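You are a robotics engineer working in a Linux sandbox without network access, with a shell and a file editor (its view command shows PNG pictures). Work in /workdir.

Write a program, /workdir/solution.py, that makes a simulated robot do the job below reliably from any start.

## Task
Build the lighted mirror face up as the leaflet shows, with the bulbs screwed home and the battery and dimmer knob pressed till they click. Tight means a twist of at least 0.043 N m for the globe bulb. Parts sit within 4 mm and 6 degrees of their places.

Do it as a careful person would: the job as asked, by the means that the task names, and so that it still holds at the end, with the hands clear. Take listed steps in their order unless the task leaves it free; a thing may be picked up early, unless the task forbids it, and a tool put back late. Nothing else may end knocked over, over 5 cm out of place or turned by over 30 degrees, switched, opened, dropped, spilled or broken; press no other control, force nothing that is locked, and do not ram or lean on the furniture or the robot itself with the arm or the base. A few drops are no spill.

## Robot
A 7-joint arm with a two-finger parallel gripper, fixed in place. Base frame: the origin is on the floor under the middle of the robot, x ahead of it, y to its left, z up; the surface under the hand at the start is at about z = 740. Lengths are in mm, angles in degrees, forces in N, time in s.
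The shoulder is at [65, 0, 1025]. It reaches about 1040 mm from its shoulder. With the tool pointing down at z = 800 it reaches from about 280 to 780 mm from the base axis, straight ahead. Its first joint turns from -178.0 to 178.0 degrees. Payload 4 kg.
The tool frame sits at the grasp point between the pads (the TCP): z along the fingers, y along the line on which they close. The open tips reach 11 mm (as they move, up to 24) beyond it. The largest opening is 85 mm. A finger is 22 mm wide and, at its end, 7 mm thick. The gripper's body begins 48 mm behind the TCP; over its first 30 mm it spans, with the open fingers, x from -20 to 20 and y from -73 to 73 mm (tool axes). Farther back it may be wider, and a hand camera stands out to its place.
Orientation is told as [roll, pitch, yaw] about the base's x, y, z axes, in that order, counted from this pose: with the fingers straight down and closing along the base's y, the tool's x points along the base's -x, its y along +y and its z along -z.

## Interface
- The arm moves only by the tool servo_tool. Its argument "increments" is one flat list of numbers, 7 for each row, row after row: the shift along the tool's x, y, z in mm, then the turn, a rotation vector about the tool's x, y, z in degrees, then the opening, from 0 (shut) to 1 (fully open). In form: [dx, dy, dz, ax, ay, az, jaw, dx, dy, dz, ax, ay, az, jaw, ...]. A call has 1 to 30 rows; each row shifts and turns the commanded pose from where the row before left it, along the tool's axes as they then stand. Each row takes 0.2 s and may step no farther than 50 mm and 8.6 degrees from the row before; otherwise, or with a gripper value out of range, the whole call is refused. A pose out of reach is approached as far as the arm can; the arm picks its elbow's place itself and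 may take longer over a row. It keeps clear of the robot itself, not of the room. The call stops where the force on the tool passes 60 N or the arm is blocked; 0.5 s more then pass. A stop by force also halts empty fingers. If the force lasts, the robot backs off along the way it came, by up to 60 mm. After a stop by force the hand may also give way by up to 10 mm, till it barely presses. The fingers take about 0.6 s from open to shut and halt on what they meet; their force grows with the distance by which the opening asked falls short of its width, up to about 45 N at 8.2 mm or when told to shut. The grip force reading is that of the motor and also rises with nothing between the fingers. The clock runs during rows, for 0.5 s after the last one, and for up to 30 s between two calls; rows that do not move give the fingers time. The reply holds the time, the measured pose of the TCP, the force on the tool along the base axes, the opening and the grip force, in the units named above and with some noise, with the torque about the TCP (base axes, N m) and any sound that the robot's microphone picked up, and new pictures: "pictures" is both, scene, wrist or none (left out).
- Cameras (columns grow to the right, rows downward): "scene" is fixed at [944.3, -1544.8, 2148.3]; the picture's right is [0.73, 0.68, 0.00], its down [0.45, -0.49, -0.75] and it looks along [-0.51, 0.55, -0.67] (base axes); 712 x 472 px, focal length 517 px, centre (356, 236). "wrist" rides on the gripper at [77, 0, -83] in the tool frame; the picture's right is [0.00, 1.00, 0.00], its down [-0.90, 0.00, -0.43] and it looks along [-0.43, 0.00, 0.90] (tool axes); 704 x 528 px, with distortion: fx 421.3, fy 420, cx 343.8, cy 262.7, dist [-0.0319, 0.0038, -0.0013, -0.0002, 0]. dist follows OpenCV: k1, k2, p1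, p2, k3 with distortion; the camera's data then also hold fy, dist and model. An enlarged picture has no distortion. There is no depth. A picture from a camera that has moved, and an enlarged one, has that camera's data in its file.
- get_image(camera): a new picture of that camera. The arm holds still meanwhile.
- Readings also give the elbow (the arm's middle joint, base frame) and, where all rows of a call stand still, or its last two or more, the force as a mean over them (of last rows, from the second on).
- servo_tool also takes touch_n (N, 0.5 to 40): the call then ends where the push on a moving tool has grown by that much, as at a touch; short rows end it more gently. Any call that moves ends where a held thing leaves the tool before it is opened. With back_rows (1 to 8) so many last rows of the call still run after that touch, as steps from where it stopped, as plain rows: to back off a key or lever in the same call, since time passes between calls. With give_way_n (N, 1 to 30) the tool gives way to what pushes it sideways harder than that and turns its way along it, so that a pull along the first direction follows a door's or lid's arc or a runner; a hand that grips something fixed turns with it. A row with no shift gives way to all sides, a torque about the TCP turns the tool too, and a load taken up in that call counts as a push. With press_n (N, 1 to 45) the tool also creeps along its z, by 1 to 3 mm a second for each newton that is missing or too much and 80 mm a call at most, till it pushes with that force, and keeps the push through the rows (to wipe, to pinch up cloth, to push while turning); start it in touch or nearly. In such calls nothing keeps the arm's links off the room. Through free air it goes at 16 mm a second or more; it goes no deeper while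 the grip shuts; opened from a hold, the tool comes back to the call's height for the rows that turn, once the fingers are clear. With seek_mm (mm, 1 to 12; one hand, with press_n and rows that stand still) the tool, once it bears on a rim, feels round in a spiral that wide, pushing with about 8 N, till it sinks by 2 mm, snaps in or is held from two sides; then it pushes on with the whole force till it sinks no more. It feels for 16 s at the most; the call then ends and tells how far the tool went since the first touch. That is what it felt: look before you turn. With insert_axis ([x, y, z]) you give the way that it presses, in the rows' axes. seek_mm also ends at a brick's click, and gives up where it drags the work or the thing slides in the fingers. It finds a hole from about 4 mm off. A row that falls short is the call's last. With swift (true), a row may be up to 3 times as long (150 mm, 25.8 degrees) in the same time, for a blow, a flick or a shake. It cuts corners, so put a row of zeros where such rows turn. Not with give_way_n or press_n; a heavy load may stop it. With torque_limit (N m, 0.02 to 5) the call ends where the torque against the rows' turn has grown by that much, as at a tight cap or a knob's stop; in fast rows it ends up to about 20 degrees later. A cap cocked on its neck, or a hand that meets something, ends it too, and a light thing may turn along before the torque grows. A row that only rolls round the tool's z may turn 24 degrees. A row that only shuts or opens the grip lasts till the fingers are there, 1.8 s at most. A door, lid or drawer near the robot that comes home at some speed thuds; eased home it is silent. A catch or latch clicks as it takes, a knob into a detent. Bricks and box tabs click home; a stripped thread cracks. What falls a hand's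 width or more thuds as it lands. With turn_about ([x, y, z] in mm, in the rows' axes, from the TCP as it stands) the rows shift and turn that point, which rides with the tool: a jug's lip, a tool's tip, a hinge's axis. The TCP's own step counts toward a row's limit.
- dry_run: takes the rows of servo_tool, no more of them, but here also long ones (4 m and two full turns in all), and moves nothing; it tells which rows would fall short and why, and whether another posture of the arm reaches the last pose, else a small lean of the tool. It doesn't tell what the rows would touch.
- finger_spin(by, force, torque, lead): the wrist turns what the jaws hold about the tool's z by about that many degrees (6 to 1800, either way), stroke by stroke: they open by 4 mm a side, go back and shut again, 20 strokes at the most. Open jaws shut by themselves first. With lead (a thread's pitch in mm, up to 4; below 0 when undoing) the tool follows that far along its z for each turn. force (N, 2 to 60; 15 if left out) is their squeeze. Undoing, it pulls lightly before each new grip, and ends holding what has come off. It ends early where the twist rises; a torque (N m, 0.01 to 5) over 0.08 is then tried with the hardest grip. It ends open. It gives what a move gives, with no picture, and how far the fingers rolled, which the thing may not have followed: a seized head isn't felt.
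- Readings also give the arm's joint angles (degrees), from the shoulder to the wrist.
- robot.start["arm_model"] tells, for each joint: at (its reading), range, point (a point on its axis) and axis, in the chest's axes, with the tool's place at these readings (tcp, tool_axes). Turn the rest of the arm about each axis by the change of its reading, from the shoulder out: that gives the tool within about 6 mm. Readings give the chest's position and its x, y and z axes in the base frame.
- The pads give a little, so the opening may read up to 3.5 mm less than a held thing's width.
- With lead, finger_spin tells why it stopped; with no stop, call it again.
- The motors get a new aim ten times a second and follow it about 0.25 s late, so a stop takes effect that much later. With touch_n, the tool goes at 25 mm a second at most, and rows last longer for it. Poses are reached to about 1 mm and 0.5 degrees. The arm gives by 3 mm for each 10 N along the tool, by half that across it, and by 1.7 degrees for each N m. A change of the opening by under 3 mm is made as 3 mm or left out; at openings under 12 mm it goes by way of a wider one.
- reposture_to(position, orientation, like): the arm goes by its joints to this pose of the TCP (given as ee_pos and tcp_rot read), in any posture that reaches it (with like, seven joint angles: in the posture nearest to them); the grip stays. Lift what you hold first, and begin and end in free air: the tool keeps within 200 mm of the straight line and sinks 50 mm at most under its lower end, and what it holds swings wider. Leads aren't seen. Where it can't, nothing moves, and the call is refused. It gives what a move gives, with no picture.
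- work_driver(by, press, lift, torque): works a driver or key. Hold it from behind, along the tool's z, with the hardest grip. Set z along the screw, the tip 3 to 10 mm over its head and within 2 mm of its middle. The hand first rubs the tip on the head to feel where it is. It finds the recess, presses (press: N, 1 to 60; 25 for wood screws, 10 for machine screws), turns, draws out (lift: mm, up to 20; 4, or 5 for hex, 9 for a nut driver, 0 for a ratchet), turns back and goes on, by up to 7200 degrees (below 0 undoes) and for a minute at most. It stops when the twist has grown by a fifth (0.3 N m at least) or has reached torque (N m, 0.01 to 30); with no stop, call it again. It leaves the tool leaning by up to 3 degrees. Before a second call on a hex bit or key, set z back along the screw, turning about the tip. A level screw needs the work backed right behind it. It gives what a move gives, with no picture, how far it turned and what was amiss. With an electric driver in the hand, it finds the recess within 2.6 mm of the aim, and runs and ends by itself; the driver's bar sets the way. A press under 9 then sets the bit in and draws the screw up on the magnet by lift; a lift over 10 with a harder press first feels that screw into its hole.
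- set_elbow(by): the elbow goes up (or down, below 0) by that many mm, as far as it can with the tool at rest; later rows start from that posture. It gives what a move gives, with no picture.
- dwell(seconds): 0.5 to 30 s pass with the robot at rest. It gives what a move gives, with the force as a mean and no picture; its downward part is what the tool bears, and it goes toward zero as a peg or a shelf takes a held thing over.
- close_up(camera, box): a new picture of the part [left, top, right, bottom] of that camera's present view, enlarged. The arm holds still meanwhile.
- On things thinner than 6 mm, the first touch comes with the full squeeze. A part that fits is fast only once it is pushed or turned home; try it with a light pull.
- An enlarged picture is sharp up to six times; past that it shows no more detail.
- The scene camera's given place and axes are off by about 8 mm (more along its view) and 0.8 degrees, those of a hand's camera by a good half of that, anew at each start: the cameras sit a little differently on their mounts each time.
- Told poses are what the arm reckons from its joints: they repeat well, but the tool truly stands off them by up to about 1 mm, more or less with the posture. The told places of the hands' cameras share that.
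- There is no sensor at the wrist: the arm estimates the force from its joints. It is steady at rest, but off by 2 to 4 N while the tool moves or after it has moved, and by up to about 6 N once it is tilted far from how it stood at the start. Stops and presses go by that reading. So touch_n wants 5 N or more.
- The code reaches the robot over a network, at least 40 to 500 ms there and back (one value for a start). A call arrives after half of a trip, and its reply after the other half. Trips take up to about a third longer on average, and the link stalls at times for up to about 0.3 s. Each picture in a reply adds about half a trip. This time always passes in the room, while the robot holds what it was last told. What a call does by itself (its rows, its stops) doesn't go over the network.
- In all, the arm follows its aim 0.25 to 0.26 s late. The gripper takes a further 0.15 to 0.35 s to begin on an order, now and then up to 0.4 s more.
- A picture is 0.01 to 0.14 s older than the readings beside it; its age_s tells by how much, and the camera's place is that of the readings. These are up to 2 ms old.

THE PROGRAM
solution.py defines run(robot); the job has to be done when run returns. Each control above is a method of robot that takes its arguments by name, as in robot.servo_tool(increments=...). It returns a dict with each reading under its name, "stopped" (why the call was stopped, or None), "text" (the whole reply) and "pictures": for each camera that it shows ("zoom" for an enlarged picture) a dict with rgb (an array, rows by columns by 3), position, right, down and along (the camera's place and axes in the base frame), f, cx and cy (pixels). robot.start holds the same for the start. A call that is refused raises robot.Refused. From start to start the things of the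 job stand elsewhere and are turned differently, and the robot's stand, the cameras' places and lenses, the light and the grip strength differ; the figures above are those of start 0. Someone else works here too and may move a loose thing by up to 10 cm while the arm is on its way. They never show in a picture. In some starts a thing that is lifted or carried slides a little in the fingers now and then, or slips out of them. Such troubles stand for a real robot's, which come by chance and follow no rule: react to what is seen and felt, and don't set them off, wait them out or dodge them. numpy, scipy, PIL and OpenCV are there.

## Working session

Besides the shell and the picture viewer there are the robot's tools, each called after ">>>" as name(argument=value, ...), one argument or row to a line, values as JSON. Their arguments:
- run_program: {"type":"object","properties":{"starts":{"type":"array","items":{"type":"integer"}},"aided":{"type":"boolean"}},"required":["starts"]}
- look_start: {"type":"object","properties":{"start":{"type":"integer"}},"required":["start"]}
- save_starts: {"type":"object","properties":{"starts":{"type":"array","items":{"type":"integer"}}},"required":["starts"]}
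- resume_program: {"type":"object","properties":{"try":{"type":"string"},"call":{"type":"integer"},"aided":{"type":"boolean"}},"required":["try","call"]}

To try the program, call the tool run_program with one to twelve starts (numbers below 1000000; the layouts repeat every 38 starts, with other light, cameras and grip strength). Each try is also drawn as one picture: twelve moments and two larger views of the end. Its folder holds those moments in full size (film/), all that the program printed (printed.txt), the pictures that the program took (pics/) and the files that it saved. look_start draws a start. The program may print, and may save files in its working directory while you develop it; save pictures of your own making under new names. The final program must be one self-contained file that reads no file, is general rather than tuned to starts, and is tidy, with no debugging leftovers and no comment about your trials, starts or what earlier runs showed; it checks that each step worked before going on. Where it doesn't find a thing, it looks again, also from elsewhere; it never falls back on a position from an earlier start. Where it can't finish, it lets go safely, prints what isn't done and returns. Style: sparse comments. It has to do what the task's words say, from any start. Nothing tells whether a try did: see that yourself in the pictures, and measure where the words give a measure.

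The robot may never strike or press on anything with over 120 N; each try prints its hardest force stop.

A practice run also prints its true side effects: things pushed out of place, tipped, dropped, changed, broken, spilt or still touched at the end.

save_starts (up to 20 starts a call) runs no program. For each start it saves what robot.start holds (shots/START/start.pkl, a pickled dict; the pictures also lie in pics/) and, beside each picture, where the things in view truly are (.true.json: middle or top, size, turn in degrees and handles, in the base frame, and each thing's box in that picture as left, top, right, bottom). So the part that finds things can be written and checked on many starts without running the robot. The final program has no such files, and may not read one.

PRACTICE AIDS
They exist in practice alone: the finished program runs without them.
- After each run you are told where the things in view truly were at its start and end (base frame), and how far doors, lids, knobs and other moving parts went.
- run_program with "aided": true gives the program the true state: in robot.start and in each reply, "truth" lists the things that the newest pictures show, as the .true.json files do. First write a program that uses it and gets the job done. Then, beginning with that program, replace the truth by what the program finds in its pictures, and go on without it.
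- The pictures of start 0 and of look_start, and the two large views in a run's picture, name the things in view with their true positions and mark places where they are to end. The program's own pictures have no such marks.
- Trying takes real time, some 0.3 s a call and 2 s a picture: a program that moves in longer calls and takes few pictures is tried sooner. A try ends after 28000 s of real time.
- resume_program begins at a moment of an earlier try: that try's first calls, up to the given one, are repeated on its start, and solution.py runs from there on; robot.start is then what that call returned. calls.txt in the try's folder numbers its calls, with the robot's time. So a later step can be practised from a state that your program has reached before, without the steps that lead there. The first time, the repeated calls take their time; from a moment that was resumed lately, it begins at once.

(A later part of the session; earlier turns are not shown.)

```bash
cd /workdir && cut -c1-190 runs/030_start36/log.txt
```

```text
[0] ===== finding the kit 0.0
[3] housing [394.22 541.83 782.15] -46.04
[15] calibrated 0.74 [397.76 542.66 785.96] [ 3.61 -0.71 -3.52] [ 0.27 -0.17  0.03]
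[36] tray 0.67 [254.62  35.28  21.47] [0.26 0.17 0.04]
[36] leaflet 0.88 [-46.31 163.83   3.83] [-0.3   6.69  4.28]
[36] pane 0.84 [-294.77  -25.55   33.02] [0.07 0.01 0.07]
[36]    level battery [123.36 582.27 754.89] 1.13 222.3 217.48 375
[36] found battery@[-219 -170   15] t0/0 err[-0.6  0.2  1. ] yaw-0.2
[36] found bulb@[371  72  25] t70/67 err[-0.3  1.2  0.3] bulb@[339 -57  25] t68/67 err[-0.7  0.   0.1] bulb@[292 171  18] t70/68 err[-0.7  0.7 -0.5] bulb@[255   0  43] t1/0 err[-0.3  0.3  0.
[36]    level ring [557.97 173.88 752.38] 2.02 182.29 178.36 376
[36]    level ring [520.99 216.35 752.91] 2.49 167.6 167.99 380
[36]    level ring [491.39 256.95 752.79] 1.37 191.05 190.13 420
[36]    level ring [475.72 360.9  752.37] 0.57 191.14 190.44 422
[36]    level ring [399.12 279.98 752.32] 1.3 110.21 109.79 222
[36]    level ring [522.95 312.15 752.79] 0.76 180.84 179.35 417
[36]    level ring [208.29 463.13 754.93] 9.35 25.33 25.66 406
[36]    level ring [208.29 463.13 754.93] 9.35 25.33 25.66 406
[36]    level ring [208.29 463.13 754.93] 9.35 25.33 25.66 406
[36] found ring@[ 190 -181   12] t0/0 err[-0.8  0.  -0.7] ring@[ 377 -140   12] t0/0 err[-1.2  0.7 -0.8] ring@[ 271 -131   13] t0/0 err[-0.7  0.8 -0.2] ring@[185 -70  12] t0/0 err[-0.3 -0.2 
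[36]    level knob [211.23 464.67 752.7 ] 23.26 120.28 27.54 302
[36] found knob@[ -73 -188   13] t23/28 err[ 0.2  0.7 -0.3]
[36] ===== the battery 42.2
[39] pick battery@[-218 -171   14] t1/0 err[-0.2 -0.7  0. ] yaw-0.5 0.95 moved [ 0.38 -0.83 -0.93] lean 0.0 jaw 60 roll -32.96 ease 63.06
[42] gripped 45.2 [-0.29  0.   17.57]
[46] in hand battery@[ 59   9 122] t0/1 err[ 0.2 -0.4 -0.5] yaw-0.2 [0.9  0.82] change [-0.55  0.09  0.47] [-0.3   0.1   0.12]
[46] track housing 0.81 [ 0.4  -0.09 -0.  ] housing@[ 0  0 46] t0/0 err[0.2 0.6 9. ]
[48] in hand battery@[ 1 10 82] t0/1 err[ 0.8  0.  -0.3] yaw-0.1 [0.92 0.84] change [-0.09 -0.02  0.08] [-0.11 -0.02  0.13]
[48] track housing 0.6 [ 0.07 -0.07 -0.01] housing@[ 0  0 46] t0/0 err[0.2 0.5 8.9]
[50] entry [ 0.62 -0.48 -0.07]
[51] lowered [0.02 0.22 3.53] True [0.0, 1.5, -0.5]
[52] STOPPED stopped in row 10: it sank and bears again, or is held from two sides; the commanded pose is now the measured one
[52] SOUGHT [ 0.42 -0.78 -6.87] stopped in row 10: it sank and bears again, or is held from two sides; the commanded pose is now the measured one
[55] in seat battery@[ 0 11 42] t1/0 err[ 0.7  0.7 -0.3] yaw-0.2 0.87 0.87 [-0.01  0.38  5.8 ]
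[59] touched [ 0.75  0.68 -0.48]
[60]    pressed [ 0.95  0.88 -0.68] [-1.8, -2.7, 9.5]
[61]    pressed [ 1.25  0.98 -1.28] [-2.9, -4.0, 13.7]
[62]    pressed [ 1.45  0.98 -1.58] [-3.5, -4.8, 16.2]
[63]    pressed [ 1.25  0.98 -1.98] [-3.4, -5.6, 17.1]
[64]    pressed [ 1.35  0.78 -2.38] [-2.5, -4.9, 18.2]
[65] STOPPED stopped in row 1: the force on the tool passed its limit at 60 N (the readings are from after the stop); the commanded pose is now the measured one
[65] HEARD ['heard: snap']
[65]    pressed [ 1.25  1.18 -6.08] [-0.2, 0.5, 0.0]
[68] in seat battery@[ 0 10 35] t0/0 err[-0.5 -0.5 -1.1] yaw0.0 0.91 0.91 [-0.01  0.07 -1.  ]
[68] ===== the pane 119.3
[74] pane pane@[-294  -24   33] t0/0 err[-0.6  0.4  0.5] yaw0.0 0.77 [-294.2   -24.89  -16.21]
[76] pane plan -30 15
[80] pane edge 0.71 [-0.56 -0.23 -0.8 ]
[84] lifted 2.7 [108.3, 72.9, -12.7, 71.8, 98.9, 88.9, 129.1] [0.56 0.88 0.35] [1.2, 1.9, -3.6]
[87] probe 0.13 [-0.06 -0.06  0.1 ] [-0.16  0.06  0.25]
[98] pane pane@[-1  0 49] t0/0 err[-0.9 -0.1  0.1] yaw-0.3 0.58 [-1.8   0.1  -0.39]
[98] track housing 0.7 [-0.54  0.2  -0.  ] housing@[ 0  0 46] t0/0 err[-0.3  0.7  8.9]
[98] ===== ring 1 179.1
[101] pick ring@[ 190 -181   13] t1/0 err[-0.7 -0.1 -0.5] 0.77 moved [ 0.11 -0.19  0.2 ] lean 12.0 jaw 50 roll 5.16 ease 59.95
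[104] gripped 34.6 [-0.65  0.   20.46]
[108] in hand ring@[-142    6  111] t2/1 err[-0.7  0.1 -0. ] [0.74 0.65] change [ 0.41  0.18 -0.39] [-0.02 -1.57 -0.  ]
[108] track housing 0.69 [0.08 0.17 0.  ] housing@[ 0  0 46] t0/0 err[-0.2  0.9  8.9]
[110] in hand ring@[-105   69  102] t1/3 err[-0.5  0.1  0. ] [0.73 0.64] change [ 0.23 -0.01 -0.2 ] [-0.16  0.6  -0.  ]
[110] track housing 0.6 [-0.18 -0.07 -0.  ] housing@[ 0  0 46] t0/0 err[-0.4  0.8  8.9]
[112] entry [0.23 0.51 0.89]
[113] lowered [-0.07 -0.99  0.79] False [1.2, 2.2, -0.6]
[116] in seat ring@[-105   68   57] t0/0 err[-0.4  0.5  0.7] 0.79 0.79 [-0.   -0.1   0.68]
[116] ===== ring 2 202.7
[119] pick ring@[ 272 -132   13] t0 0.01 moved [ 0.48 -1.55 -0.1 ] lean 0.0 jaw 50 roll -76.87 ease 74.67
[124]    level ring [494.61 254.71 745.4 ] 5.19 -38.57 -37.98 134
[124]    level ring [445.45 329.29 753.74] 0.07 95.09 94.88 210
[124] found ring@[ 187 -114   14] t0/0 err[-0.6  0.3  0.8]
[124] TROUBLE install the ring is not where it was
[128] pick ring@[ 187 -114   12] t0/0 err[-0.8  0.2 -0.7] 0.72 moved [-0.25 -0.08 -1.47] lean 0.0 jaw 50 roll 18.39 ease 73.89
[131] gripped 34.6 [-0.08  0.   19.5 ]
[135] in hand ring@[162  69 127] t0/0 err[0.5 0.7 0. ] [0.93 0.85] change [-0.02  0.1  -0.21] [-0.    0.16 -0.  ]
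[135] track housing 0.72 [ 1.23  0.68 -0.  ] housing@[ 0  1 46] t0/0 err[0.8 1.5 8.9]
[137] in hand ring@[106  69 103] t0/0 err[ 0.1 -0.1  0. ] [0.93 0.85] change [ 0.04  0.01 -0.09] [-0.09 -0.22 -0.  ]
[137] track housing 0.72 [-0.24  0.02 -0.  ] housing@[ 0  1 46] t0/0 err[0.6 1.5 8.9]
[139] entry [-0.32  0.02 -0.93]
[140] lowered [ 0.38 -0.38  0.37] False [-0.7, 2.3, 0.2]
[143] in seat ring@[106  69  56] t0/0 err[-0.3  0.4  0.1] 0.7 0.7 [0.3  0.33 0.27]
[143] ===== ring 3 238.3
[147] pick ring@[ 321 -137   14] t0/0 err[-0.5 -0.1  0.4] 0.83 moved [ 0.67 -0.2   0.66] lean 0.0 jaw 50 roll -86.2 ease 73.75
[150] gripped 33.4 [ 0.16  0.   20.  ]
[154] in hand ring@[-92 -53 126] t1/0 err[ 0.1  0.5 -0.4] [0.76 0.68] change [0.52 0.09 0.33] [ 0.4   0.54 -0.  ]
[154] track housing 0.51 [-0.47 -0.27 -0.  ] housing@[ 0  1 46] t0/0 err[0.1 1.2 8.9]
[156] in hand ring@[-105    1  103] t0/1 err[-0.6  0.1 -0.3] [0.72 0.62] change [ 0.17 -0.01 -0.26] [-0.27  0.47  0.  ]
[156] track housing 0.5 [ 0.02 -0.05 -0.  ] housing@[ 0  1 46] t0/0 err[0.1 1.2 8.9]
[158] entry [-0.39  0.25 -0.3 ]
[159] lowered [ 0.61 -0.05  0.6 ] False [-0.3, -0.9, 2.2]
[162] in seat ring@[-105    1   56] t0/0 err[-0.4 -0.2 -0.4] 0.7 0.7 [ 0.23  0.26 -0.41]
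[162] ===== ring 4 269.8
[165] pick ring@[ 377 -140   13] t0/0 err[-0.7  1.  -0.1] 0.76 moved [0.52 0.21 0.62] lean 0.0 jaw 50 roll -65.34 ease 71.4
[168] gripped 35.0 [ 0.63  0.   19.45]
[172] in hand ring@[ 50   2 126] t0/1 err[ 0.5 -0.1  0.3] [0.77 0.69] change [0.44 0.11 0.05] [-0.19 -0.35 -0.  ]
[172] track housing 0.64 [ 0.07 -0.21 -0.  ] housing@[ 0  1 46] t0/0 err[0.2 1.  8.9]
[174] in hand ring@[105   1 104] t0/1 err[0.3 0.5 0.4] [0.77 0.69] change [ 0.03  0.01 -0.01] [ 0.17  0.05 -0.  ]
[174] track housing 0.62 [-0.09 -0.04 -0.  ] housing@[ 0  0 46] t0/0 err[0.1 0.9 8.9]
[176] entry [-0.3   0.18  0.96]
[177] lowered [ 0.3  -0.62  0.26] False [-0.3, 0.3, 2.3]
[180] in seat ring@[105   1  56] t0/0 err[0.3 0.3 0.1] 0.7 0.7 [0.29 0.2  0.22]
[180] ===== ring 5 295.4
[183] pick ring@[185 -70  13] t0/0 err[-0.2  0.  -0.5] 0.78 moved [0.15 0.2  0.13] lean 0.0 jaw 50 roll -57.06 ease 68.19
[186] gripped 35.0 [-0.12  0.   20.53]
[190] in hand ring@[-56 -37 125] t0/0 err[-0.1  0.4 -0.4] [0.84 0.76] change [0.12 0.16 0.15] [-0.32 -0.08  0.  ]
[190] track housing 0.68 [ 0.28 -0.32  0.  ] housing@[ 0  0 46] t0/0 err[0.4 0.6 8.9]
[192] in hand ring@[-105  -69  103] t0/0 err[-0.3  0.4 -0.3] [0.85 0.77] change [ 0.04 -0.02 -0.04] [-0.12  0.19  0.  ]
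[192] track housing 0.69 [-0.06  0.01 -0.  ] housing@[ 0  0 46] t0/0 err[0.3 0.6 8.9]
[194] entry [-0.29  0.02 -0.36]
[195] lowered [-0.69  0.42 -0.06] False [-0.7, 1.7, 1.8]
[198] in seat ring@[-105  -68   56] t0/0 err[ 0.1 -0.2  0.4] 0.79 0.79 [-0.91  0.25  0.38]
[198] ===== ring 6 321.3
[201] pick ring@[253 -70  12] t0/0 err[-0.1  0.2 -0.8] 0.78 moved [-0.03  0.11 -0.54] lean 0.0 jaw 50 roll -50.09 ease 67.03
[204] gripped 35.0 [ 0.12  0.   19.25]
[208] in hand ring@[  64 -108  128] t0/0 err[-0.   0.7  0.1] [0.81 0.73] change [ 0.43  0.03 -0.17] [-0.03 -0.49 -0.  ]
[208] track housing 0.55 [-0.51  0.3  -0.  ] housing@[ 0  0 46] t0/0 err[-0.2  0.9  8.9]
[210] in hand ring@[106 -66 102] t1/0 err[0.4 0.5 0.4] [0.76 0.68] change [ 0.31  0.01 -0.44] [ 0.1  -0.62  0.  ]
[210] track housing 0.6 [ 0.25 -0.06 -0.  ] housing@[ 0  0 46] t0/0 err[0.1 0.9 8.9]
[212] entry [ 0.15  0.03 -0.42]
[213] lowered [ 0.15 -0.37  0.68] False [-0.2, 0.4, 1.0]
[216] in seat ring@[105 -68  56] t0/0 err[-0.2  0.   0.2] 0.7 0.7 [-0.07 -0.15  0.33]
[216] ===== bulb 1 347.1
[219] in seat ring@[-105   67   56] t0/0 err[-0.5 -0.2  0.4] 0.89 0.89 [ 0.19 -1.11  0.43]
[222] pick bulb@[339 -59  26] t67/67 err[ 0.8 -0.9  0.3] 0.85 moved [-1.95 -2.07  0.34] lean 15.0 jaw 45.6 roll 111.31 ease 36.95
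[225] gripped 37.2 [0.38 0.   8.41]
[229] in hand bulb@[-105   69  150] t0/2 err[0.3 0.2 0.2] [0.72 0.64] change [-0.53  0.09  1.22] [ 0.07 -0.01 -0.  ]
[229] track housing 0.66 [-0.42  0.38 -0.  ] housing@[-1  0 46] t0/0 err[-0.3  1.3  8.9]
[231] in hand bulb@[-107   68  132] t1/2 err[-0.3  0.2 -0.3] [0.73 0.65] change [-0.03 -0.02  0.05] [ 0.86 -0.02  0.  ]
[231] track housing 0.67 [-0.06 -0.   -0.  ] housing@[-1  0 46] t0/0 err[-0.4  1.3  8.9]
[233] entry [-0.37  0.59 -0.8 ]
[234] lowered [0.13 0.39 2.4 ] False [-2.3, -0.8, 3.0]
[237] in seat bulb@[-106   68   98] t0/0 err[-0.4  0.9  1. ] 0.73 0.73 [ 0.03 -0.13  7.98]
[238] wind 14 45 0
[241]    grip 36.9 17.9 [0.01 0.05 0.08]
[242]    stroke True 90.0 0 [0.12, -0.24, 0.13] [-0.7, -4.3, -1.0]
[245]    grip 37.2 17.5 [-0.09 -0.05  0.58]
[246]    stroke True 90.0 90.0 [-0.14, 0.03, 0.0] [2.5, 0.6, 0.6]
[249]    grip 37.2 16.9 [ 0.01 -0.25  1.28]
[250]    stroke True 90.0 180.0 [0.0, -0.12, 0.22] [1.8, 0.6, 2.0]
[253]    grip 37.2 18.1 [ 0.11 -0.65  0.28]
[254]    stroke True 90.0 270.0 [-0.03, -0.21, 0.07] [-0.8, -0.1, -0.7]
[257]    grip 37.2 17.5 [ 0.41 -1.05  0.88]
[258]    stroke True 90.0 360.0 [-0.13, 0.03, 0.1] [2.1, 3.3, 2.0]
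[261]    grip 37.2 16.6 [ 0.51 -1.05  0.38]
[262]    stroke True 90.0 450.0 [-0.29, 0.08, 0.06] [2.9, 3.5, 1.2]
[265]    grip 37.2 17.1 [ 0.61 -1.65  0.08]
[266]    stroke True 90.0 540.0 [-0.01, -0.15, 0.22] [2.3, 2.4, -1.2]
[269]    grip 37.2 17.3 [ 1.01 -1.95  0.38]
[270]    stroke True 90.0 630.0 [-0.21, -0.35, 0.27] [1.5, 3.3, -1.5]
[273]    grip 37.2 17.4 [ 0.91 -1.75  0.58]
[274]    stroke True 90.0 720.0 [0.07, 0.1, 0.09] [2.5, 1.4, 1.5]
[277]    grip 37.2 17.6 [ 1.21 -2.65  1.18]
[278] STOPPED stopped in row 12: the torque grew by the amount asked; the commanded pose is now the measured one
[278]    stroke False 80.76 810.0 [-0.11, 0.08, 0.07] [2.2, 0.5, 1.6]
[281]    grip 37.6 17.8 [ 0.51 -0.95  0.71]
[282]    stroke True 90.0 890.76 [-0.29, -0.2, 0.12] [3.1, 1.6, 1.2]
[285]    grip 37.6 17.2 [ 0.71 -1.15  0.41]
[286]    stroke True 90.0 980.76 [0.05, -0.21, 0.09] [2.3, 0.9, 0.0]
[289]    grip 37.6 17.7 [ 0.61 -1.25  0.75]
[290] STOPPED stopped in row 3: the torque grew by the amount asked; the commanded pose is now the measured one
[290]    stroke False 10.23 1070.76 [-0.04, -0.01, -0.02] [1.2, 3.1, -1.2]
[293]    grip 37.2 16.7 [ 1.01 -1.35  0.35]
[294] STOPPED stopped in row 3: the torque grew by the amount asked; the commanded pose is now the measured one
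[294]    stroke False 6.68 1090.76 [-0.33, -0.28, 0.08] [0.3, 3.9, 1.2]
[297] in seat bulb@[-105   68   91] t0/0 err[-0.5  0.6  1.8] 0.91 0.91 [0.93 0.33 0.77]
[297] ===== bulb 2 505.8
[300] in seat ring@[106  68  57] t0/0 err[-1.   0.5  0.6] 0.82 0.82 [ 1.4  -0.61  0.82]
[303] pick bulb@[185   1  44] t1/0 err[1.  0.6 1.2] 0.96 moved [1.   0.07 0.69] lean 0.0 jaw 52.6 roll -41.0 ease 54.76
[306] gripped 37.6 [0.   0.   8.54]
[310] in hand bulb@[103  11 178] t1/1 err[-0.1  0.6  0.3] [0.84 0.71] change [-0.92  0.1   1.51] [-0.29  0.73  0.01]
[310] track housing 0.56 [ 1.11  0.27 -0.  ] housing@[ 0  1 46] t0/0 err[0.7 1.5 8.9]
[312] in hand bulb@[104  70 130] t0/1 err[-0.3 -0.   0.2] [0.81 0.72] change [-0.01  0.03  0.02] [-0.32 -0.16 -0.  ]
[312] track housing 0.43 [ 0.1 -0.3 -0. ] housing@[ 0  1 46] t0/0 err[0.8 1.2 8.9]
[318] track housing 0.59 [-0.78 -0.92 -0.  ] housing@[ 0  0 46] t0/0 err[-0.1  0.6  8.9]
[321] in hand bulb@[ 45  69 178] t0/1 err[-0.2 -0.2  0.8] [0.8  0.72] change [ 0.07  0.01 -0.18] [ 0.08 -0.08 -0.  ]
[321] track housing 0.58 [ 0.28  0.19 -0.  ] housing@[ 0  0 46] t0/0 err[0.2 0.8 8.9]
[323] in hand bulb@[106  69 132] t1/0 err[ 0.4 -0.1  0.8] [0.85 0.77] change [ 0.19 -0.09 -0.19] [-0.63  0.42  0.  ]
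[323] track housing 0.57 [ 0.3  -0.01 -0.01] housing@[ 0  1 46] t0/0 err[0.5 0.8 8.9]
[325] entry [-0.47  0.03  0.72]
[326] lowered [ 0.23 -0.17 -0.18] False [-1.8, -0.1, 1.7]
[329] in seat bulb@[106  69  99] t0/0 err[ 0.5 -0.1  1.9] 0.93 0.93 [0.16 0.22 9.16]
[333] spin None 400.0 [519.3 513.9 845.1] 54.3
[334] spin None 400.0 [518.9 513.7 842.7] 54.3
[335] spin the twist at the wrist rose to the torque asked for 271.0 [520.2 514.1 841.2] 54.3
[336] spin the twist at the wrist rose to the torque asked for 2.0 [520.1 514.  841.7] 54.3
[338] in seat bulb@[105  69  90] t0/0 err[0.6 1.  1.4] 0.92 0.92 [-0.52  1.03  0.57]
[338] ===== bulb 3 674.4
[341] in seat ring@[-105    1   56] t1/0 err[-0.4 -0.3  0.5] 0.94 0.94 [-0.29 -0.22  0.5 ]
[344] pick bulb@[256   1  44] t1/0 err[0.7 0.3 1. ] 0.89 moved [ 1.03 -0.07  0.69] lean 0.0 jaw 52.6 roll -34.6 ease 51.09
[347] gripped 37.6 [0.5  0.   9.42]
[351] in hand bulb@[-56  31 179] t1/1 err[0.5 0.5 0.9] [0.75 0.62] change [-0.98  0.24  0.93] [-1.25 -0.06 -0.04]
[351] track housing 0.63 [ 0.08  0.41 -0.  ] housing@[ 0  1 46] t0/0 err[0.6 1.2 8.9]
[353] in hand bulb@[-104    1  131] t3/1 err[ 0.2 -0.1  0.1] [0.77 0.65] change [-0.27 -0.04  0.36] [2.4  1.25 0.  ]
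[353] track housing 0.59 [-0.19 -0.11 -0.  ] housing@[ 0  1 46] t0/0 err[0.4 1.1 8.9]
[355] entry [ 1.03 -0.27 -1.24]
[356] lowered [ 0.03 -1.17  1.16] False [-1.5, -1.1, 1.9]
[359] in seat bulb@[-105    0   98] t0/0 err[-0.2  0.7  1.3] 0.8 0.8 [-0.54 -0.42  8.3 ]
[363] spin None 400.0 [324.7 618.1 844.6] 54.3
[364] spin None 400.0 [324.9 618.  842.1] 54.3
[365] spin the twist at the wrist rose to the torque asked for 271.0 [325.1 618.3 840.9] 54.3
[366] spin the twist at the wrist rose to the torque asked for 2.0 [325.3 618.5 841.3] 54.3
[368] in seat bulb@[-105    1   90] t0/0 err[0.5 0.7 1.3] 0.91 0.91 [-0.09  0.08  0.32]
[368] ===== bulb 4 833.7
[371] in seat ring@[106   0  57] t0/0 err[ 0.  -0.4  0.8] 0.94 0.94 [ 0.49 -0.92  1.04]
[374] pick bulb@[325   1  44] t1/0 err[-0.   0.7  1.1] 0.91 moved [ 0.89 -0.04  0.75] lean 0.0 jaw 52.6 roll -28.73 ease 41.24
[377] gripped 37.6 [0.4  0.   7.45]
[381] in hand bulb@[ 48   0 179] t0/1 err[0.4 0.3 1. ] [0.77 0.69] change [0.02 0.06 0.89] [0.29 0.15 0.  ]
[381] track housing 0.59 [-0.2   0.05 -0.  ] housing@[ 0  1 46] t0/0 err[0.2 1.1 8.9]
[383] in hand bulb@[104   1 131] t1/0 err[0.5 0.2 1. ] [0.85 0.77] change [-0.04  0.01  0.13] [ 0.03  0.16 -0.  ]
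[383] track housing 0.56 [ 0.09 -0.12 -0.01] housing@[ 0  1 46] t0/0 err[0.3 1.  8.9]
[385] entry [-0.3   0.3  -0.03]
[386] lowered [ 0.7  -0.6  -0.13] False [-2.1, -0.7, 0.8]
[389] in seat bulb@[106   1  99] t0/0 err[ 0.9 -0.   1.8] 0.93 0.93 [0.75 0.42 9.  ]
[393] spin None 400.0 [471.2 466.8 847.2] 54.3
[394] spin None 400.0 [471.3 467.  844.4] 54.3
[395] spin the twist at the wrist rose to the torque asked for 242.0 [471.5 467.2 843.1] 54.3
[396] spin the twist at the wrist rose to the torque asked for 2.0 [471.5 467.1 843.6] 54.3
[398] in seat bulb@[106   0  91] t0/0 err[ 0.7 -0.4  1.8] 0.97 0.97 [0.87 0.04 1.01]
[398] ===== bulb 5 981.4
[401] in seat ring@[-105  -68   57] t1/0 err[ 0.  -0.1  0.6] 0.94 0.94 [ 0.23 -0.95  0.6 ]
[401] shift bulb@[371  72  25] t70/68 err[-3.3  2.2  0.3]
[406] inspected bulb@[375  72  25] t66/68 err[-0.6  0.3 -0.5]
[409] pick bulb@[375  72  25] t70/68 err[-0.4 -0.6 -0.2] 0.82 moved [ 0.41 -0.75 -0.16] lean 90.0 jaw 52.6 roll -159.08 ease 57.02
[412] gripped 37.6 [-0.87  0.   15.28]
[416] in hand bulb@[ 176 -153  115] t68/66 err[ 0.5 -0.2  1.1] [0.78 0.7 ] change [0.71 0.08 1.62] [-1.09  0.45 -0.  ]
[425] inspected bulb@[ 186 -137   25] t66/68 err[-0.6  0.6 -0.3]
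[428] pick bulb@[ 185 -138   25] t66/68 err[-1.9  0.7 -0.3] 0.93 moved [-1.27  0.08 -0.03] lean 0.0 jaw 52.6 roll -83.15 ease 47.94
[431] gripped 37.2 [-0.22  0.   14.85]
[435] in hand bulb@[-135 -116  172] t1/1 err[0.2 0.5 0.2] [0.87 0.78] change [0.81 0.11 1.31] [ 0.09 -0.67  0.  ]
[435] track housing 0.82 [-0.67  0.05 -0.  ] housing@[ 0  0 46] t0/0 err[-0.4  1.1  8.9]
[437] in hand bulb@[-105  -68  131] t1/1 err[-0.6  0.5  0.2] [0.9  0.82] change [ 0.03 -0.01  0.12] [ 0.52 -0.09  0.01]
[437] track housing 0.63 [ 0.26 -0.46 -0.  ] housing@[ 0  0 46] t0/0 err[-0.1  0.6  8.9]
[439] entry [-0.39  0.24 -0.1 ]
[440] lowered [ 0.01 -0.16 -0.5 ] False [0.5, -0.7, 0.1]
[443] in seat bulb@[-105  -67   99] t0/0 err[0.7 0.3 1.7] 0.98 0.98 [0.12 0.77 8.65]
[447] spin None 400.0 [275.7 571.1 845.1] 54.3
[448] spin None 400.0 [276.3 570.8 843.2] 54.3
[449] spin the twist at the wrist rose to the torque asked for 242.0 [276.5 570.8 841.6] 54.3
[450] spin the twist at the wrist rose to the torque asked for 2.0 [276.6 570.6 841.9] 54.3
[452] in seat bulb@[-104  -68   90] t0/0 err[ 0.7 -0.6  1.4] 0.92 0.92 [0.76 0.13 0.39]
[452] ===== bulb 6 1171.5
[455] in seat ring@[105 -68  57] t1/0 err[-0.5 -0.3  0.5] 0.94 0.94 [-0.23 -0.37  0.76]
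[455] shift bulb@[292 171  18] t70/68 err[-0.7  0.7 -0.5]
[460] inspected bulb@[291 171  18] t70/68 err[-0.7  0.8 -0.8]
[463] pick bulb@[291 171  18] t68/68 err[-1.   1.2 -1.5] 0.91 moved [-0.2   0.35 -0.51] lean 35.0 jaw 52.6 roll -71.08 ease 12.03
[466] gripped 37.6 [ 0.44  0.   10.4 ]
[470] in hand bulb@[ 191 -140   72] t68/68 err[-0.8 -0.1 -0.5] [0.89 0.81] change [ 0.57 -0.08  0.53] [ 0.13 -0.38  0.01]
[480] inspected bulb@[ 187 -137   26] t64/67 err[-0.9  0.4  0.8]
[483] pick bulb@[ 186 -138   25] t64/67 err[-2.3  0.4 -0.3] 0.88 moved [-1.42  0.02 -1.09] lean 0.0 jaw 45.6 roll -80.43 ease 50.4
[486] gripped 37.6 [-0.08  0.   11.68]
[490] in hand bulb@[160 -53 175] t3/4 err[0.8 0.4 0.2] [0.73 0.69] change [0.2  0.08 1.93] [-2.47 -1.14 -0.06]
[490] track housing 0.75 [0.23 0.77 0.  ] housing@[ 0  1 46] t0/0 err[0.1 1.4 8.9]
[492] in hand bulb@[105 -66 132] t1/3 err[ 1.1  0.8 -0.6] [0.73 0.64] change [-0.26 -0.05  0.28] [-0.54  0.47  0.03]
[492] track housing 0.65 [-0.21 -0.17 -0.  ] housing@[ 0  0 46] t0/0 err[-0.1  1.2  8.9]
[494] entry [-0.2  -0.7   0.04]
[495] lowered [ 0.8  -0.4  -1.36] False [0.5, 0.8, -4.5]
[498] in seat bulb@[105 -67  99] t0/0 err[-0.9  0.7  1.6] 0.86 0.86 [-0.34  0.62  8.85]
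[502] spin None 400.0 [422.  419.8 845.3] 54.3
[503] spin None 400.0 [422.2 420.  842.9] 54.3
[504] spin the twist at the wrist rose to the torque asked for 252.0 [422.7 419.3 841.4] 54.3
[505] spin the twist at the wrist rose to the torque asked for 2.0 [422.8 418.8 841.9] 54.3
[507] in seat bulb@[106 -67  91] t0/0 err[-0.3 -0.3  1.7] 0.95 0.95 [0.85 0.38 0.92]
[507] ===== the knob 1365.6
[510] pick knob@[ -73 -191   11] t24/23 err[-0.5 -0.5 -0.5] 0.77 moved [-1.69 -2.21 -1.23] lean 0.0 jaw 41 roll -22.84 ease 63.72
[513] gripped 25.8 [ 0.33  0.   19.83]
[517] in hand knob@[ 54 -60 131] t0/1 err[-1.1  0.9  0.9] [0.76 0.58] change [ 0.96  0.19 -1.46] [ 0.02  0.02 -0.  ]
[517] track housing 0.58 [-0.44  0.2  -0.  ] housing@[-1  0 46] t0/0 err[-0.5  0.4  8.9]
[519] in hand knob@[ -1 -73  94] t0/1 err[-0.5  0.5  0.9] [0.77 0.61] change [ 0.13 -0.02 -0.11] [-0.1   0.26  0.  ]
[519] track housing 0.49 [ 0.74 -0.93 -0.  ] housing@[ 0  0 46] t0/0 err[ 0.2 -0.5  8.9]
[521] entry [-0.1   0.72  1.35]
[522] lowered [0.2  0.12 8.15] True [-0.6, 0.0, -0.5]
[523] STOPPED stopped in row 10: it sank and bears again, or is held from two sides; the commanded pose is now the measured one
[523] SOUGHT [-0.7   2.02  0.55] stopped in row 10: it sank and bears again, or is held from two sides; the commanded pose is now the measured one
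[526] in seat knob@[  2 -73  57] t1/0 err[ 0.1 -0.2 -2.2] 0.78 0.78 [-0.25  1.28 -0.  ]
[530] touched [-0.28  0.38  1.13]
[531]    pressed [-0.38  0.58  0.83] [-2.8, -2.4, 9.3]
[532]    pressed [-0.38  0.58  0.73] [-3.8, -2.9, 13.8]
[533] HEARD ['heard: snap']
[533]    pressed [-0.78  0.28 -0.17] [-5.9, -4.1, 18.1]
[534]    pressed [-0.78  0.38 -0.17] [-5.3, -5.3, 20.1]
[537] in seat knob@[  0 -74  55] t1/0 err[-0.7 -0.2 -1.6] 0.66 0.66 [-1.59  0.01 -1.37]
[538] real time 2071.59 cpu 76.42
```

```bash
cd /workdir && for s in 0 22 33; do echo "--- $s"; grep -n -A14 "== the knob\|== bulb 6" runs/030_start$s/log.txt | cut -c1-200 | tail -32; done; ls runs/030_start0
```

```text
--- 0
210:[398] ===== bulb 6 1086.4
211-[401] in seat ring@[105 -67  57] t1/0 err[0.2 0.1 0.6] 0.93 0.93 [-1.04  0.64  0.69]
212-[401] shift bulb@[233 149  18] t65/68 err[ 0.9  1.1 -2. ]
213-[406] inspected bulb@[234 148  17] t69/68 err[ 1.3 -0.6 -2.4]
214-[409] pick bulb@[234 148  18] t69/68 err[ 0.8 -0.3 -1.5] 0.79 moved [-0.44  0.32  0.94] lean 68.0 jaw 52.6 roll 93.65 ease 5.58
215-[412] gripped 37.5 [ 0.13  0.   15.82]
216-[416] in hand bulb@[ 166 -192   95] t67/68 err[-1.2 -1.3 -1.7] [0.86 0.77] change [-0.64  0.58  1.39] [-3.56 -1.01  0.02]
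217-[425] inspected bulb@[ 190 -137   23] t68/68 err[ 0.8 -0.2 -1.8]
218-[425] shift bulb@[ 190 -137   23] t68/68 err[ 0.8 -0.2 -1.8]
219-[430] inspected bulb@[ 190 -138   25] t67/68 err[ 0.7 -0.3 -0.5]
220-[433] pick bulb@[ 190 -138   24] t67/68 err[ 0.8 -0.5 -1.1] 0.94 moved [ 0.19 -0.23 -0.67] lean 44.0 jaw 52.6 roll -2.3 ease 29.79
221-[436] gripped 36.8 [0.14 0.   9.28]
222-[440] in hand bulb@[275  59 137] t2/1 err[-0.1  0.6 -0.5] [0.75 0.68] change [-0.7  -0.07  0.29] [-0.11  1.91 -0.  ]
223-[440] track tray 0.91 [-0.39 -0.22  0.01] tray@[255  35  21] t0
224-[442] in hand bulb@[254  70  83] t1/1 err[ 0.2  1.3 -0.2] [0.78 0.68] change [-0.41  0.1   0.61] [ 0.26 -0.89  0.  ]
--
243:[479] ===== the knob 1284.6
244-[482] pick knob@[-162 -197   11] t15/15 err[ 0.6  0.8 -0.3] 0.76 moved [-0.22 -1.28  0.65] lean 0.0 jaw 41 roll -50.86 ease 90.9
245-[485] gripped 25.5 [ 0.56  0.   20.09]
246-[489] in hand knob@[ 54 -60 129] t0/1 err[0.1 1.3 0. ] [0.81 0.62] change [ 0.08  0.12 -1.05] [-0.13 -0.17 -0.  ]
247-[489] track housing 0.5 [-0.53 -0.43 -0.  ] housing@[ 0  0 46] t0/0 err[0.  0.  8.9]
248-[491] in hand knob@[  0 -75  94] t0/1 err[0.  1.1 0.3] [0.84 0.63] change [-0.04  0.01  0.14] [-0.01 -0.15  0.  ]
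249-[491] track housing 0.38 [ 0.71 -0.35 -0.  ] housing@[ 1  0 46] t0/0 err[ 0.7 -0.3  8.9]
250-[497] track housing 0.57 [ 0.52 -0.22 -0.01] housing@[ 0  0 46] t0/0 err[ 0.5 -0.2  8.9]
251-[500] in hand knob@[ 49 -46 131] t1/1 err[-0.7  0.3 -0.4] [0.77 0.67] change [-0.14 -0.14  0.29] [-0.12 -0.24  0.  ]
252-[500] track housing 0.47 [ 0.53  1.74 -0.  ] housing@[ 0  2 46] t0/0 err[1.1 1.6 8.9]
253-[502] in hand knob@[  2 -79  94] t0/1 err[-0.6  0.5  0.4] [0.82 0.58] change [ 0.11  0.13 -0.25] [-0.16  0.29  0.  ]
254-[502] track housing 0.27 [-3.72  3.42  0.  ] housing@[-5  0 46] t0/0 err[-3.2  3.3  8.9]
255-[508] track housing 0.3 [ 0.85 -0.59 -0.  ] housing@[ 1  0 46] t0/0 err[ 1.4 -0.8  8.9]
256-[514] track housing 0.27 [ 1.19 -0.7  -0.01] housing@[ 2  1 46] t0/0 err[ 1.7 -0.9  8.9]
257-[514] TROUBLE install the housing was not found again
--- 22
219:[462] ===== bulb 6 1235.2
220-[465] in seat ring@[106 -68  57] t0/0 err[ 0.8 -0.3  1.3] 0.91 0.91 [0.49 0.63 1.31]
221-[465] shift bulb@[364  83  25] t69/68 err[-0.1 -0.2  0.6]
222-[470] inspected bulb@[364  84  25] t66/68 err[ 0.8  0.2 -0.1]
223-[473] pick bulb@[364  85  23] t66/68 err[ 1.4  1.4 -2.1] 0.84 moved [ 0.62  1.14 -1.98] lean 68.0 jaw 52.6 roll -143.5 ease 27.12
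224-[476] gripped 37.6 [-0.14  0.   14.77]
225-[480] in hand bulb@[ 241 -194   99] t71/69 err[-0.4 -1.4 -1.6] [0.8  0.72] change [ 0.62 -0.12  1.33] [-0.46  2.46 -0.  ]
226-[489] inspected bulb@[ 232 -138   24] t68/68 err[ 0.5 -0.2 -0.5]
227-[492] pick bulb@[ 232 -139   25] t67/68 err[-0.1 -0.6 -0.1] 0.88 moved [-0.59 -0.33  0.46] lean 15.0 jaw 52.6 roll 84.34 ease 9.11
228-[495] gripped 37.3 [0.12 0.   8.56]
229-[499] in hand bulb@[ 86 -88 191] t1/0 err[ 0.3 -0.8 -0.3] [0.7  0.53] change [-0.55  0.06  0.84] [ 0.21 -1.    0.03]
230-[499] track housing 0.59 [ 0.54 -0.03 -0.  ] housing@[ 1  1 46] t0/0 err[ 0.9 -0.1  8.9]
231-[501] in hand bulb@[106 -66 130] t1/2 err[ 1.2  0.4 -0.2] [0.76 0.68] change [-0.06 -0.06  0.08] [-0.36  0.62  0.  ]
232-[501] track housing 0.57 [ 0.15 -0.21 -0.  ] housing@[ 1  1 46] t0/0 err[ 1.  -0.3  8.9]
233-[503] entry [-0.64 -0.06 -0.27]
--
243:[517] ===== the knob 1431.0
244-[520] pick knob@[-181 -182   14] t1/0 err[ 1.3  0.1 -0.4] 0.75 moved [0.14 0.09 0.53] lean 0.0 jaw 41 roll -97.27 ease 58.41
245-[523] gripped 25.9 [-0.1   0.   20.54]
246-[527] in hand knob@[ 55 -59 128] t1/1 err[0.4 0.8 0.9] [0.79 0.63] change [-0.53  0.12 -1.37] [ 0.5   0.49 -0.  ]
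247-[527] track housing 0.5 [-0.97  0.38  0.  ] housing@[ 0  0 46] t0/0 err[0.  0.1 8.9]
248-[529] in hand knob@[  0 -73  93] t0/1 err[-0.   0.3  1.2] [0.82 0.62] change [-0.06 -0.07  0.14] [ 0.32 -0.15  0.  ]
249-[529] track housing 0.2 [ 0.25  0.06 -0.  ] housing@[ 0  0 46] t0/0 err[0.3 0.2 8.9]
250-[535] track housing 0.52 [ 0.07 -0.08 -0.  ] housing@[ 0  0 46] t0/0 err[0.1 0.  8.9]
251-[538] in hand knob@[ -39 -109  125] t0/1 err[ 1.2  0.  -0. ] [0.81 0.75] change [ 0.13  0.01 -0.03] [ 0.05  0.11 -0.  ]
252-[538] track housing 0.32 [-1.03 -1.89  0.  ] housing@[ 1 -2 46] t0/0 err[-0.9 -1.9  8.9]
253-[540] in hand knob@[  1 -65  91] t1/1 err[1.6 0.3 0.5] [0.66 0.58] change [ 0.04  0.05 -0.05] [ 0.34 -0.73  0.  ]
254-[540] track housing 0.17 [-1.85  2.74 -0.  ] housing@[-3  1 46] t0/0 err[-1.7  2.8  8.9]
255-[546] track housing 0.21 [ 1.91 -0.41 -0.  ] housing@[ 2  1 46] t0/0 err[ 2.  -0.4  8.9]
256-[552] track housing 0.18 [ 1.6  -0.12 -0.  ] housing@[ 1  1 46] t0/0 err[ 1.7 -0.1  8.9]
257-[552] TROUBLE install the housing was not found again
--- 33
273:[580] ===== bulb 6 1584.1
274-[583] in seat ring@[101 -65  57] t1/0 err[-1.4  4.9  1.3] 0.21 0.21 [-1.4   0.26  1.79]
275-[588] track housing 0.4 [-0.66 -3.48 -0.  ] housing@[ 2 -3 46] t0/0 err[-0.3 -3.   8.9]
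276-[594] track housing 0.27 [-0.08  0.65 -0.  ] housing@[-1  1 46] t0/0 err[0.3 1.1 8.9]
277-[600] track housing 0.28 [-0.34 -0.7   0.  ] housing@[ 0 -1 46] t0/0 err[ 0.  -0.3  8.9]
278-[600] TROUBLE fit_bulb the housing was not found again
279-[604] in seat ring@[101 -65  56] t0/0 err[-1.2  5.  -0.1] 0.2 0.2 [-1.3   0.41  0.47]
280-[609] track housing 0.42 [-1.   -4.33 -0.  ] housing@[ 2 -4 46] t0/0 err[-0.6 -3.9  8.9]
281-[615] track housing 0.25 [ 0.87  1.96 -0.  ] housing@[-1  2 46] t0/0 err[1.2 2.4 8.9]
282-[621] track housing 0.26 [-0.15  0.43  0.  ] housing@[-1  0 46] t0/0 err[0.2 0.9 8.9]
283-[621] TROUBLE fit_bulb the housing was not found again
284-[625] in seat ring@[101 -65  55] t0/0 err[-1.2  4.9 -0.9] 0.19 0.19 [-1.26  0.38 -0.28]
285-[630] track housing 0.43 [-0.49 -2.14  0.  ] housing@[ 1 -2 46] t0/0 err[-0.1 -1.7  8.9]
286-[636] track housing 0.26 [-0.04  0.7  -0.  ] housing@[-1  1 46] t0/0 err[0.3 1.1 8.9]
287-[642] track housing 0.27 [-0.07  0.59 -0.  ] housing@[-1  1 46] t0/0 err[0.3 1.  8.9]
calls.pkl
calls.txt
film
film.png
log.txt
pics
printed.txt
solution.py
```

```bash
cd /workdir && sed -n 225,275p runs/030_start33/log.txt | cut -c1-200; grep -n "track housing" runs/030_start2/log.txt | cut -c1-150 | head -50
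```

```text
[469] track tray 0.95 [ 0.53 -0.49  0.  ] tray@[255  36  21] t0
[471] in hand bulb@[325   0  84] t0/1 err[ 0.6 -1.  -0.9] [0.9  0.82] change [-0.19 -0.    0.19] [-0.   -0.57 -0.  ]
[471] track tray 0.95 [ 0.08 -0.05  0.01] tray@[255  36  21] t0
[473] entry [ 0.43 -0.6   0.53]
[474] lowered [0.13 0.4  0.03] False [-1.7, 0.6, 4.8]
[481] inspected bulb@[325   1  43] t0/0 err[ 0.6 -1.   0.1]
[484] pick bulb@[325   2  44] t0/0 err[ 1.4 -0.7  0.8] 0.88 moved [0.77 0.31 0.72] lean 0.0 jaw 52.6 roll -22.98 ease 54.25
[487] gripped 37.6 [-0.23  0.    8.59]
[491] in hand bulb@[163   3 177] t0/0 err[0.9 0.5 0.3] [0.72 0.63] change [-0.77  0.31  1.66] [ 0.4   0.04 -0.01]
[491] track housing 0.73 [-0.12 -0.43 -0.  ] housing@[ 0  0 46] t0/0 err[1.  0.3 8.9]
[493] in hand bulb@[105   0 131] t3/0 err[ 1.3 -0.6 -0.1] [0.78 0.69] change [-0.34 -0.06  0.49] [-0.75  3.42  0.03]
[493] track housing 0.66 [-0.25  0.09 -0.  ] housing@[ 0  0 46] t0/0 err[0.7 0.4 8.9]
[495] entry [-0.01 -0.36  0.09]
[496] lowered [ 0.99 -0.56  1.69] False [0.8, -1.1, 2.7]
[499] in seat bulb@[105   2  98] t0/0 err[0.5 1.1 1.4] 0.76 0.76 [-0.21  0.43  8.67]
[503] spin None 400.0 [475.2 397.5 845.4] 54.4
[504] spin None 400.0 [475.2 397.6 843.5] 54.4
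[505] spin the twist at the wrist rose to the torque asked for 252.0 [475.2 397.4 842.1] 54.4
[506] spin the twist at the wrist rose to the torque asked for 1.0 [475.4 397.5 843. ] 54.7
[508] in seat bulb@[105   0  91] t0/0 err[ 0.  -0.3  2. ] 0.92 0.92 [ 0.46 -0.92  1.35]
[508] ===== bulb 5 1353.6
[511] in seat ring@[-105  -68   57] t1/0 err[-0.3  0.4  1. ] 0.92 0.92 [-0.57 -0.03  1.04]
[511] shift bulb@[213 176  18] t69/67 err[ 0.6  0.6 -0.8]
[516] inspected bulb@[213 175  19] t64/67 err[ 0.5  0.3 -0.9]
[517] drag [ 30.68 -25.67   0.02] 10.0
[520] cupped [-0.55 -0.59  1.67] None [1.5, -0.8, 3.7]
[521] dragged [ 1.5  -1.33 -0.8 ] None [1.2, -1.8, 9.2]
[528] inspected bulb@[230 163  19] t66/68 err[ 0.6 -0.4 -0.6]
[528] shift bulb@[230 163  19] t66/68 err[ 0.6 -0.4 -0.6]
[533] inspected bulb@[230 163  18] t67/68 err[ 0.6 -0.5 -1.1]
[536] pick bulb@[230 164  18] t69/68 err[ 1.4 -0.  -1.2] 0.82 moved [ 0.94  0.65 -0.31] lean 68.0 jaw 52.6 roll 154.95 ease 15.5
[539] gripped 37.6 [-0.42  0.   14.79]
[544] in hand bulb@[ 143 -175   99] t65/67 err[-1.9  0.3 -2.8] [0.76 0.69] change [-0.37  0.26  2.01] [ 0.47 -3.05  0.  ]
[553] inspected bulb@[ 192 -140   25] t66/68 err[ 0.2 -0.3 -0.7]
[556] pick bulb@[ 191 -141   26] t66/68 err[-1.  -0.6  0.6] 0.91 moved [-1.21 -0.31  1.26] lean 0.0 jaw 52.6 roll -76.69 ease 24.61
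[559] gripped 37.3 [-0.37  0.   12.08]
[563] in hand bulb@[ -90 -123  174] t1/2 err[ 0.8 -0.3  0.4] [0.71 0.63] change [0.19 0.38 1.44] [ 0.72 -0.78 -0.01]
[563] track housing 0.73 [-0.01 -0.73 -0.  ] housing@[ 0  0 46] t0/0 err[ 0.7 -0.3  8.9]
[565] in hand bulb@[-104  -70  130] t0/1 err[ 0.1 -0.8  0. ] [0.78 0.69] change [ 0.17 -0.13  0.1 ] [ 0.13 -0.07 -0.02]
[565] track housing 0.5 [-0.35  0.76 -0.  ] housing@[ 0  0 46] t0/0 err[0.4 0.4 8.9]
[567] entry [-0.01 -0.81 -0.03]
[568] lowered [2.39 0.49 1.27] False [2.4, 0.1, 3.6]
[571] in seat bulb@[-105  -69   97] t0/0 err[-0.3 -0.4  0.5] 0.73 0.73 [1.1  1.42 8.35]
[575] spin None 400.0 [276.8 496.3 843.8] 54.4
[576] spin None 400.0 [277.3 496.6 841.8] 54.4
[577] spin the twist at the wrist rose to the torque asked for 262.0 [277.5 496.4 841. ] 54.4
[578] spin the twist at the wrist rose to the torque asked for 2.0 [277.4 496.3 841.2] 54.4
[580] in seat bulb@[-105  -70   90] t0/0 err[-0.7 -0.9  1.3] 0.69 0.69 [1.12 0.71 1.44]
[580] ===== bulb 6 1584.1
[583] in seat ring@[101 -65  57] t1/0 err[-1.4  4.9  1.3] 0.21 0.21 [-1.4   0.26  1.79]
[588] track housing 0.4 [-0.66 -3.48 -0.  ] housing@[ 2 -3 46] t0/0 err[-0.3 -3.   8.9]
27:[58] track housing 0.82 [ 0.72 -0.19 -0.  ] housing@[ 1  0 46] t0/0 err[-0.8  0.7  9. ]
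29:[60] track housing 0.56 [-0.19  0.05 -0.01] housing@[ 0  0 46] t0/0 err[-1.   0.7  9. ]
62:[133] track housing 0.72 [-0.58  0.77  0.  ] housing@[ 0  0 46] t0/0 err[-1.6  0.5  9. ]
67:[143] track housing 0.77 [ 0.45 -0.35  0.  ] housing@[ 0  0 46] t0/0 err[-1.1  0.2  9. ]
69:[145] track housing 0.71 [-0.04  0.41  0.  ] housing@[ 0  1 46] t0/0 err[-1.2  0.6  9. ]
77:[161] track housing 0.62 [0.31 0.1  0.  ] housing@[ 0  1 46] t0/0 err[-0.8  0.7  9. ]
79:[163] track housing 0.6 [-0.11  0.04  0.  ] housing@[ 0  1 46] t0/0 err[-1.   0.7  9. ]
93:[188] track housing 0.67 [ 0.13 -0.78  0.  ] housing@[ 0  1 46] t0/0 err[-0.8 -0.1  9. ]
95:[190] track housing 0.6 [-0.05  0.04  0.  ] housing@[ 0  1 46] t0/0 err[-0.9 -0.   9. ]
103:[206] track housing 0.72 [0.74 0.47 0.  ] housing@[ 1  1 46] t0/0 err[-0.1  0.4  9. ]
105:[208] track housing 0.75 [-0.06  0.02  0.01] housing@[ 1  1 46] t0/0 err[-0.2  0.4  9. ]
113:[224] track housing 0.81 [-1.02  0.06 -0.  ] housing@[ 0  1 46] t0/0 err[-1.2  0.5  9. ]
115:[226] track housing 0.74 [-0.19  0.13 -0.  ] housing@[ 0  1 46] t0/0 err[-1.4  0.6  9. ]
123:[242] track housing 0.64 [-0.21  0.13 -0.  ] housing@[-1  1 46] t0/0 err[-1.6  0.8  9. ]
125:[244] track housing 0.65 [ 0.1   0.08 -0.  ] housing@[-1  1 46] t0/0 err[-1.5  0.8  9. ]
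132:[261] track housing 0.65 [ 0.33 -0.83  0.  ] housing@[ 0  0 46] t0/0 err[-1.2  0.   9. ]
137:[271] track housing 0.73 [-0.1  0.2 -0. ] housing@[ 0  0 46] t0/0 err[-1.3  0.2  9. ]
139:[273] track housing 0.65 [0.32 0.19 0.  ] housing@[ 0  1 46] t0/0 err[-1.   0.4  9. ]
151:[299] track housing 0.69 [-0.33 -0.14 -0.  ] housing@[ 0  0 46] t0/0 err[-1.3  0.3  9. ]
156:[309] track housing 0.74 [ 1.12 -0.17 -0.  ] housing@[ 1  1 46] t0/0 err[-0.2  0.1  9. ]
158:[311] track housing 0.7 [-0.46 -0.08 -0.  ] housing@[ 0  1 46] t0/0 err[-0.6  0.   9. ]
170:[337] track housing 0.66 [-0.18 -0.1  -0.  ] housing@[ 0  1 46] t0/0 err[-0.8 -0.1  9. ]
175:[347] track housing 0.69 [ 0.56 -0.02  0.  ] housing@[ 1  1 46] t0/0 err[-0.3 -0.1  9. ]
177:[349] track housing 0.64 [-0.04  0.26 -0.  ] housing@[ 1  1 46] t0/0 err[-0.3  0.2  9. ]
189:[375] track housing 0.62 [-0.51 -0.17 -0.01] housing@[ 0  1 46] t0/0 err[-0.8  0.   9. ]
194:[385] track housing 0.83 [0.52 0.08 0.  ] housing@[ 1  1 46] t0/0 err[-0.3  0.1  9. ]
196:[387] track housing 0.75 [-0.43  0.08 -0.  ] housing@[ 0  1 46] t0/0 err[-0.7  0.2  9. ]
208:[413] track housing 0.65 [-0.35 -0.37 -0.  ] housing@[ 0  0 46] t0/0 err[-1.1  0.8  9. ]
221:[447] track housing 0.62 [-0.26  0.73  0.  ] housing@[ 0  1 46] t0/0 err[-1.3  1.5  9. ]
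223:[449] track housing 0.55 [ 1.55 -1.08 -0.  ] housing@[ 2  1 46] t0/0 err[0.2 0.4 9. ]
229:[461] track housing 0.23 [-5.07 -1.96  0.  ] housing@[-1 -4 46] t0/0 err[-4.9 -1.5  9. ]
230:[467] track housing 0.16 [4.76 0.07 0.  ] housing@[ 5  4 46] t0/0 err[5.  0.5 9. ]
231:[473] track housing 0.17 [ 5.06  0.02 -0.  ] housing@[ 5  4 46] t0/0 err[5.3 0.5 9. ]
234:[482] track housing 0.26 [-4.09 -1.31  0.  ] housing@[ 0 -3 46] t0/0 err[-3.9 -0.9  9. ]
235:[488] track housing 0.16 [4.1  1.42 0.  ] housing@[ 3  5 46] t0/0 err[4.3 1.9 9. ]
236:[494] track housing 0.19 [ 4.45 -1.65 -0.  ] housing@[ 6  3 46] t0/0 err[ 4.6 -1.2  9. ]
239:[503] track housing 0.25 [-4.41 -1.19 -0.  ] housing@[-1 -3 46] t0/0 err[-4.2 -0.7  9. ]
240:[509] track housing 0.18 [ 4.53  0.44 -0.  ] housing@[ 4  4 46] t0/0 err[4.7 0.9 9. ]
241:[515] track housing 0.19 [ 5.38 -0.13 -0.  ] housing@[ 5  5 46] t0/0 err[5.6 0.3 9. ]
244:[524] track housing 0.24 [-4.47 -1.61  0.  ] housing@[-1 -3 46] t0/0 err[-4.3 -1.2  9. ]
245:[530] track housing 0.17 [4.3  0.54 0.  ] housing@[ 4  4 46] t0/0 err[4.5 1.  9. ]
246:[536] track housing 0.17 [4.7  0.42 0.  ] housing@[ 5  5 46] t0/0 err[4.9 0.9 9. ]
249:[545] track housing 0.24 [-4.61 -1.92  0.  ] housing@[ 0 -4 46] t0/0 err[-4.4 -1.5  9. ]
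250:[551] track housing 0.16 [4.92 0.37 0.  ] housing@[ 5  5 46] t0/0 err[5.1 0.8 9. ]
251:[557] track housing 0.2 [ 6.07 -1.97  0.  ] housing@[ 7  4 46] t0/0 err[ 6.3 -1.5  9. ]
254:[566] track housing 0.25 [-4.69 -1.49 -0.  ] housing@[-1 -3 46] t0/0 err[-4.5 -1.   9. ]
255:[572] track housing 0.18 [ 4.4   0.18 -0.  ] housing@[ 4  4 46] t0/0 err[4.6 0.6 9. ]
256:[578] track housing 0.17 [ 5.04 -0.24  0.  ] housing@[ 5  4 46] t0/0 err[5.2 0.2 9. ]
259:[587] track housing 0.23 [-4.94 -1.37  0.  ] housing@[-1 -4 46] t0/0 err[-4.7 -0.9  9. ]
260:[593] track housing 0.16 [4.07 0.71 0.  ] housing@[ 4  4 46] t0/0 err[4.3 1.2 9. ]
```

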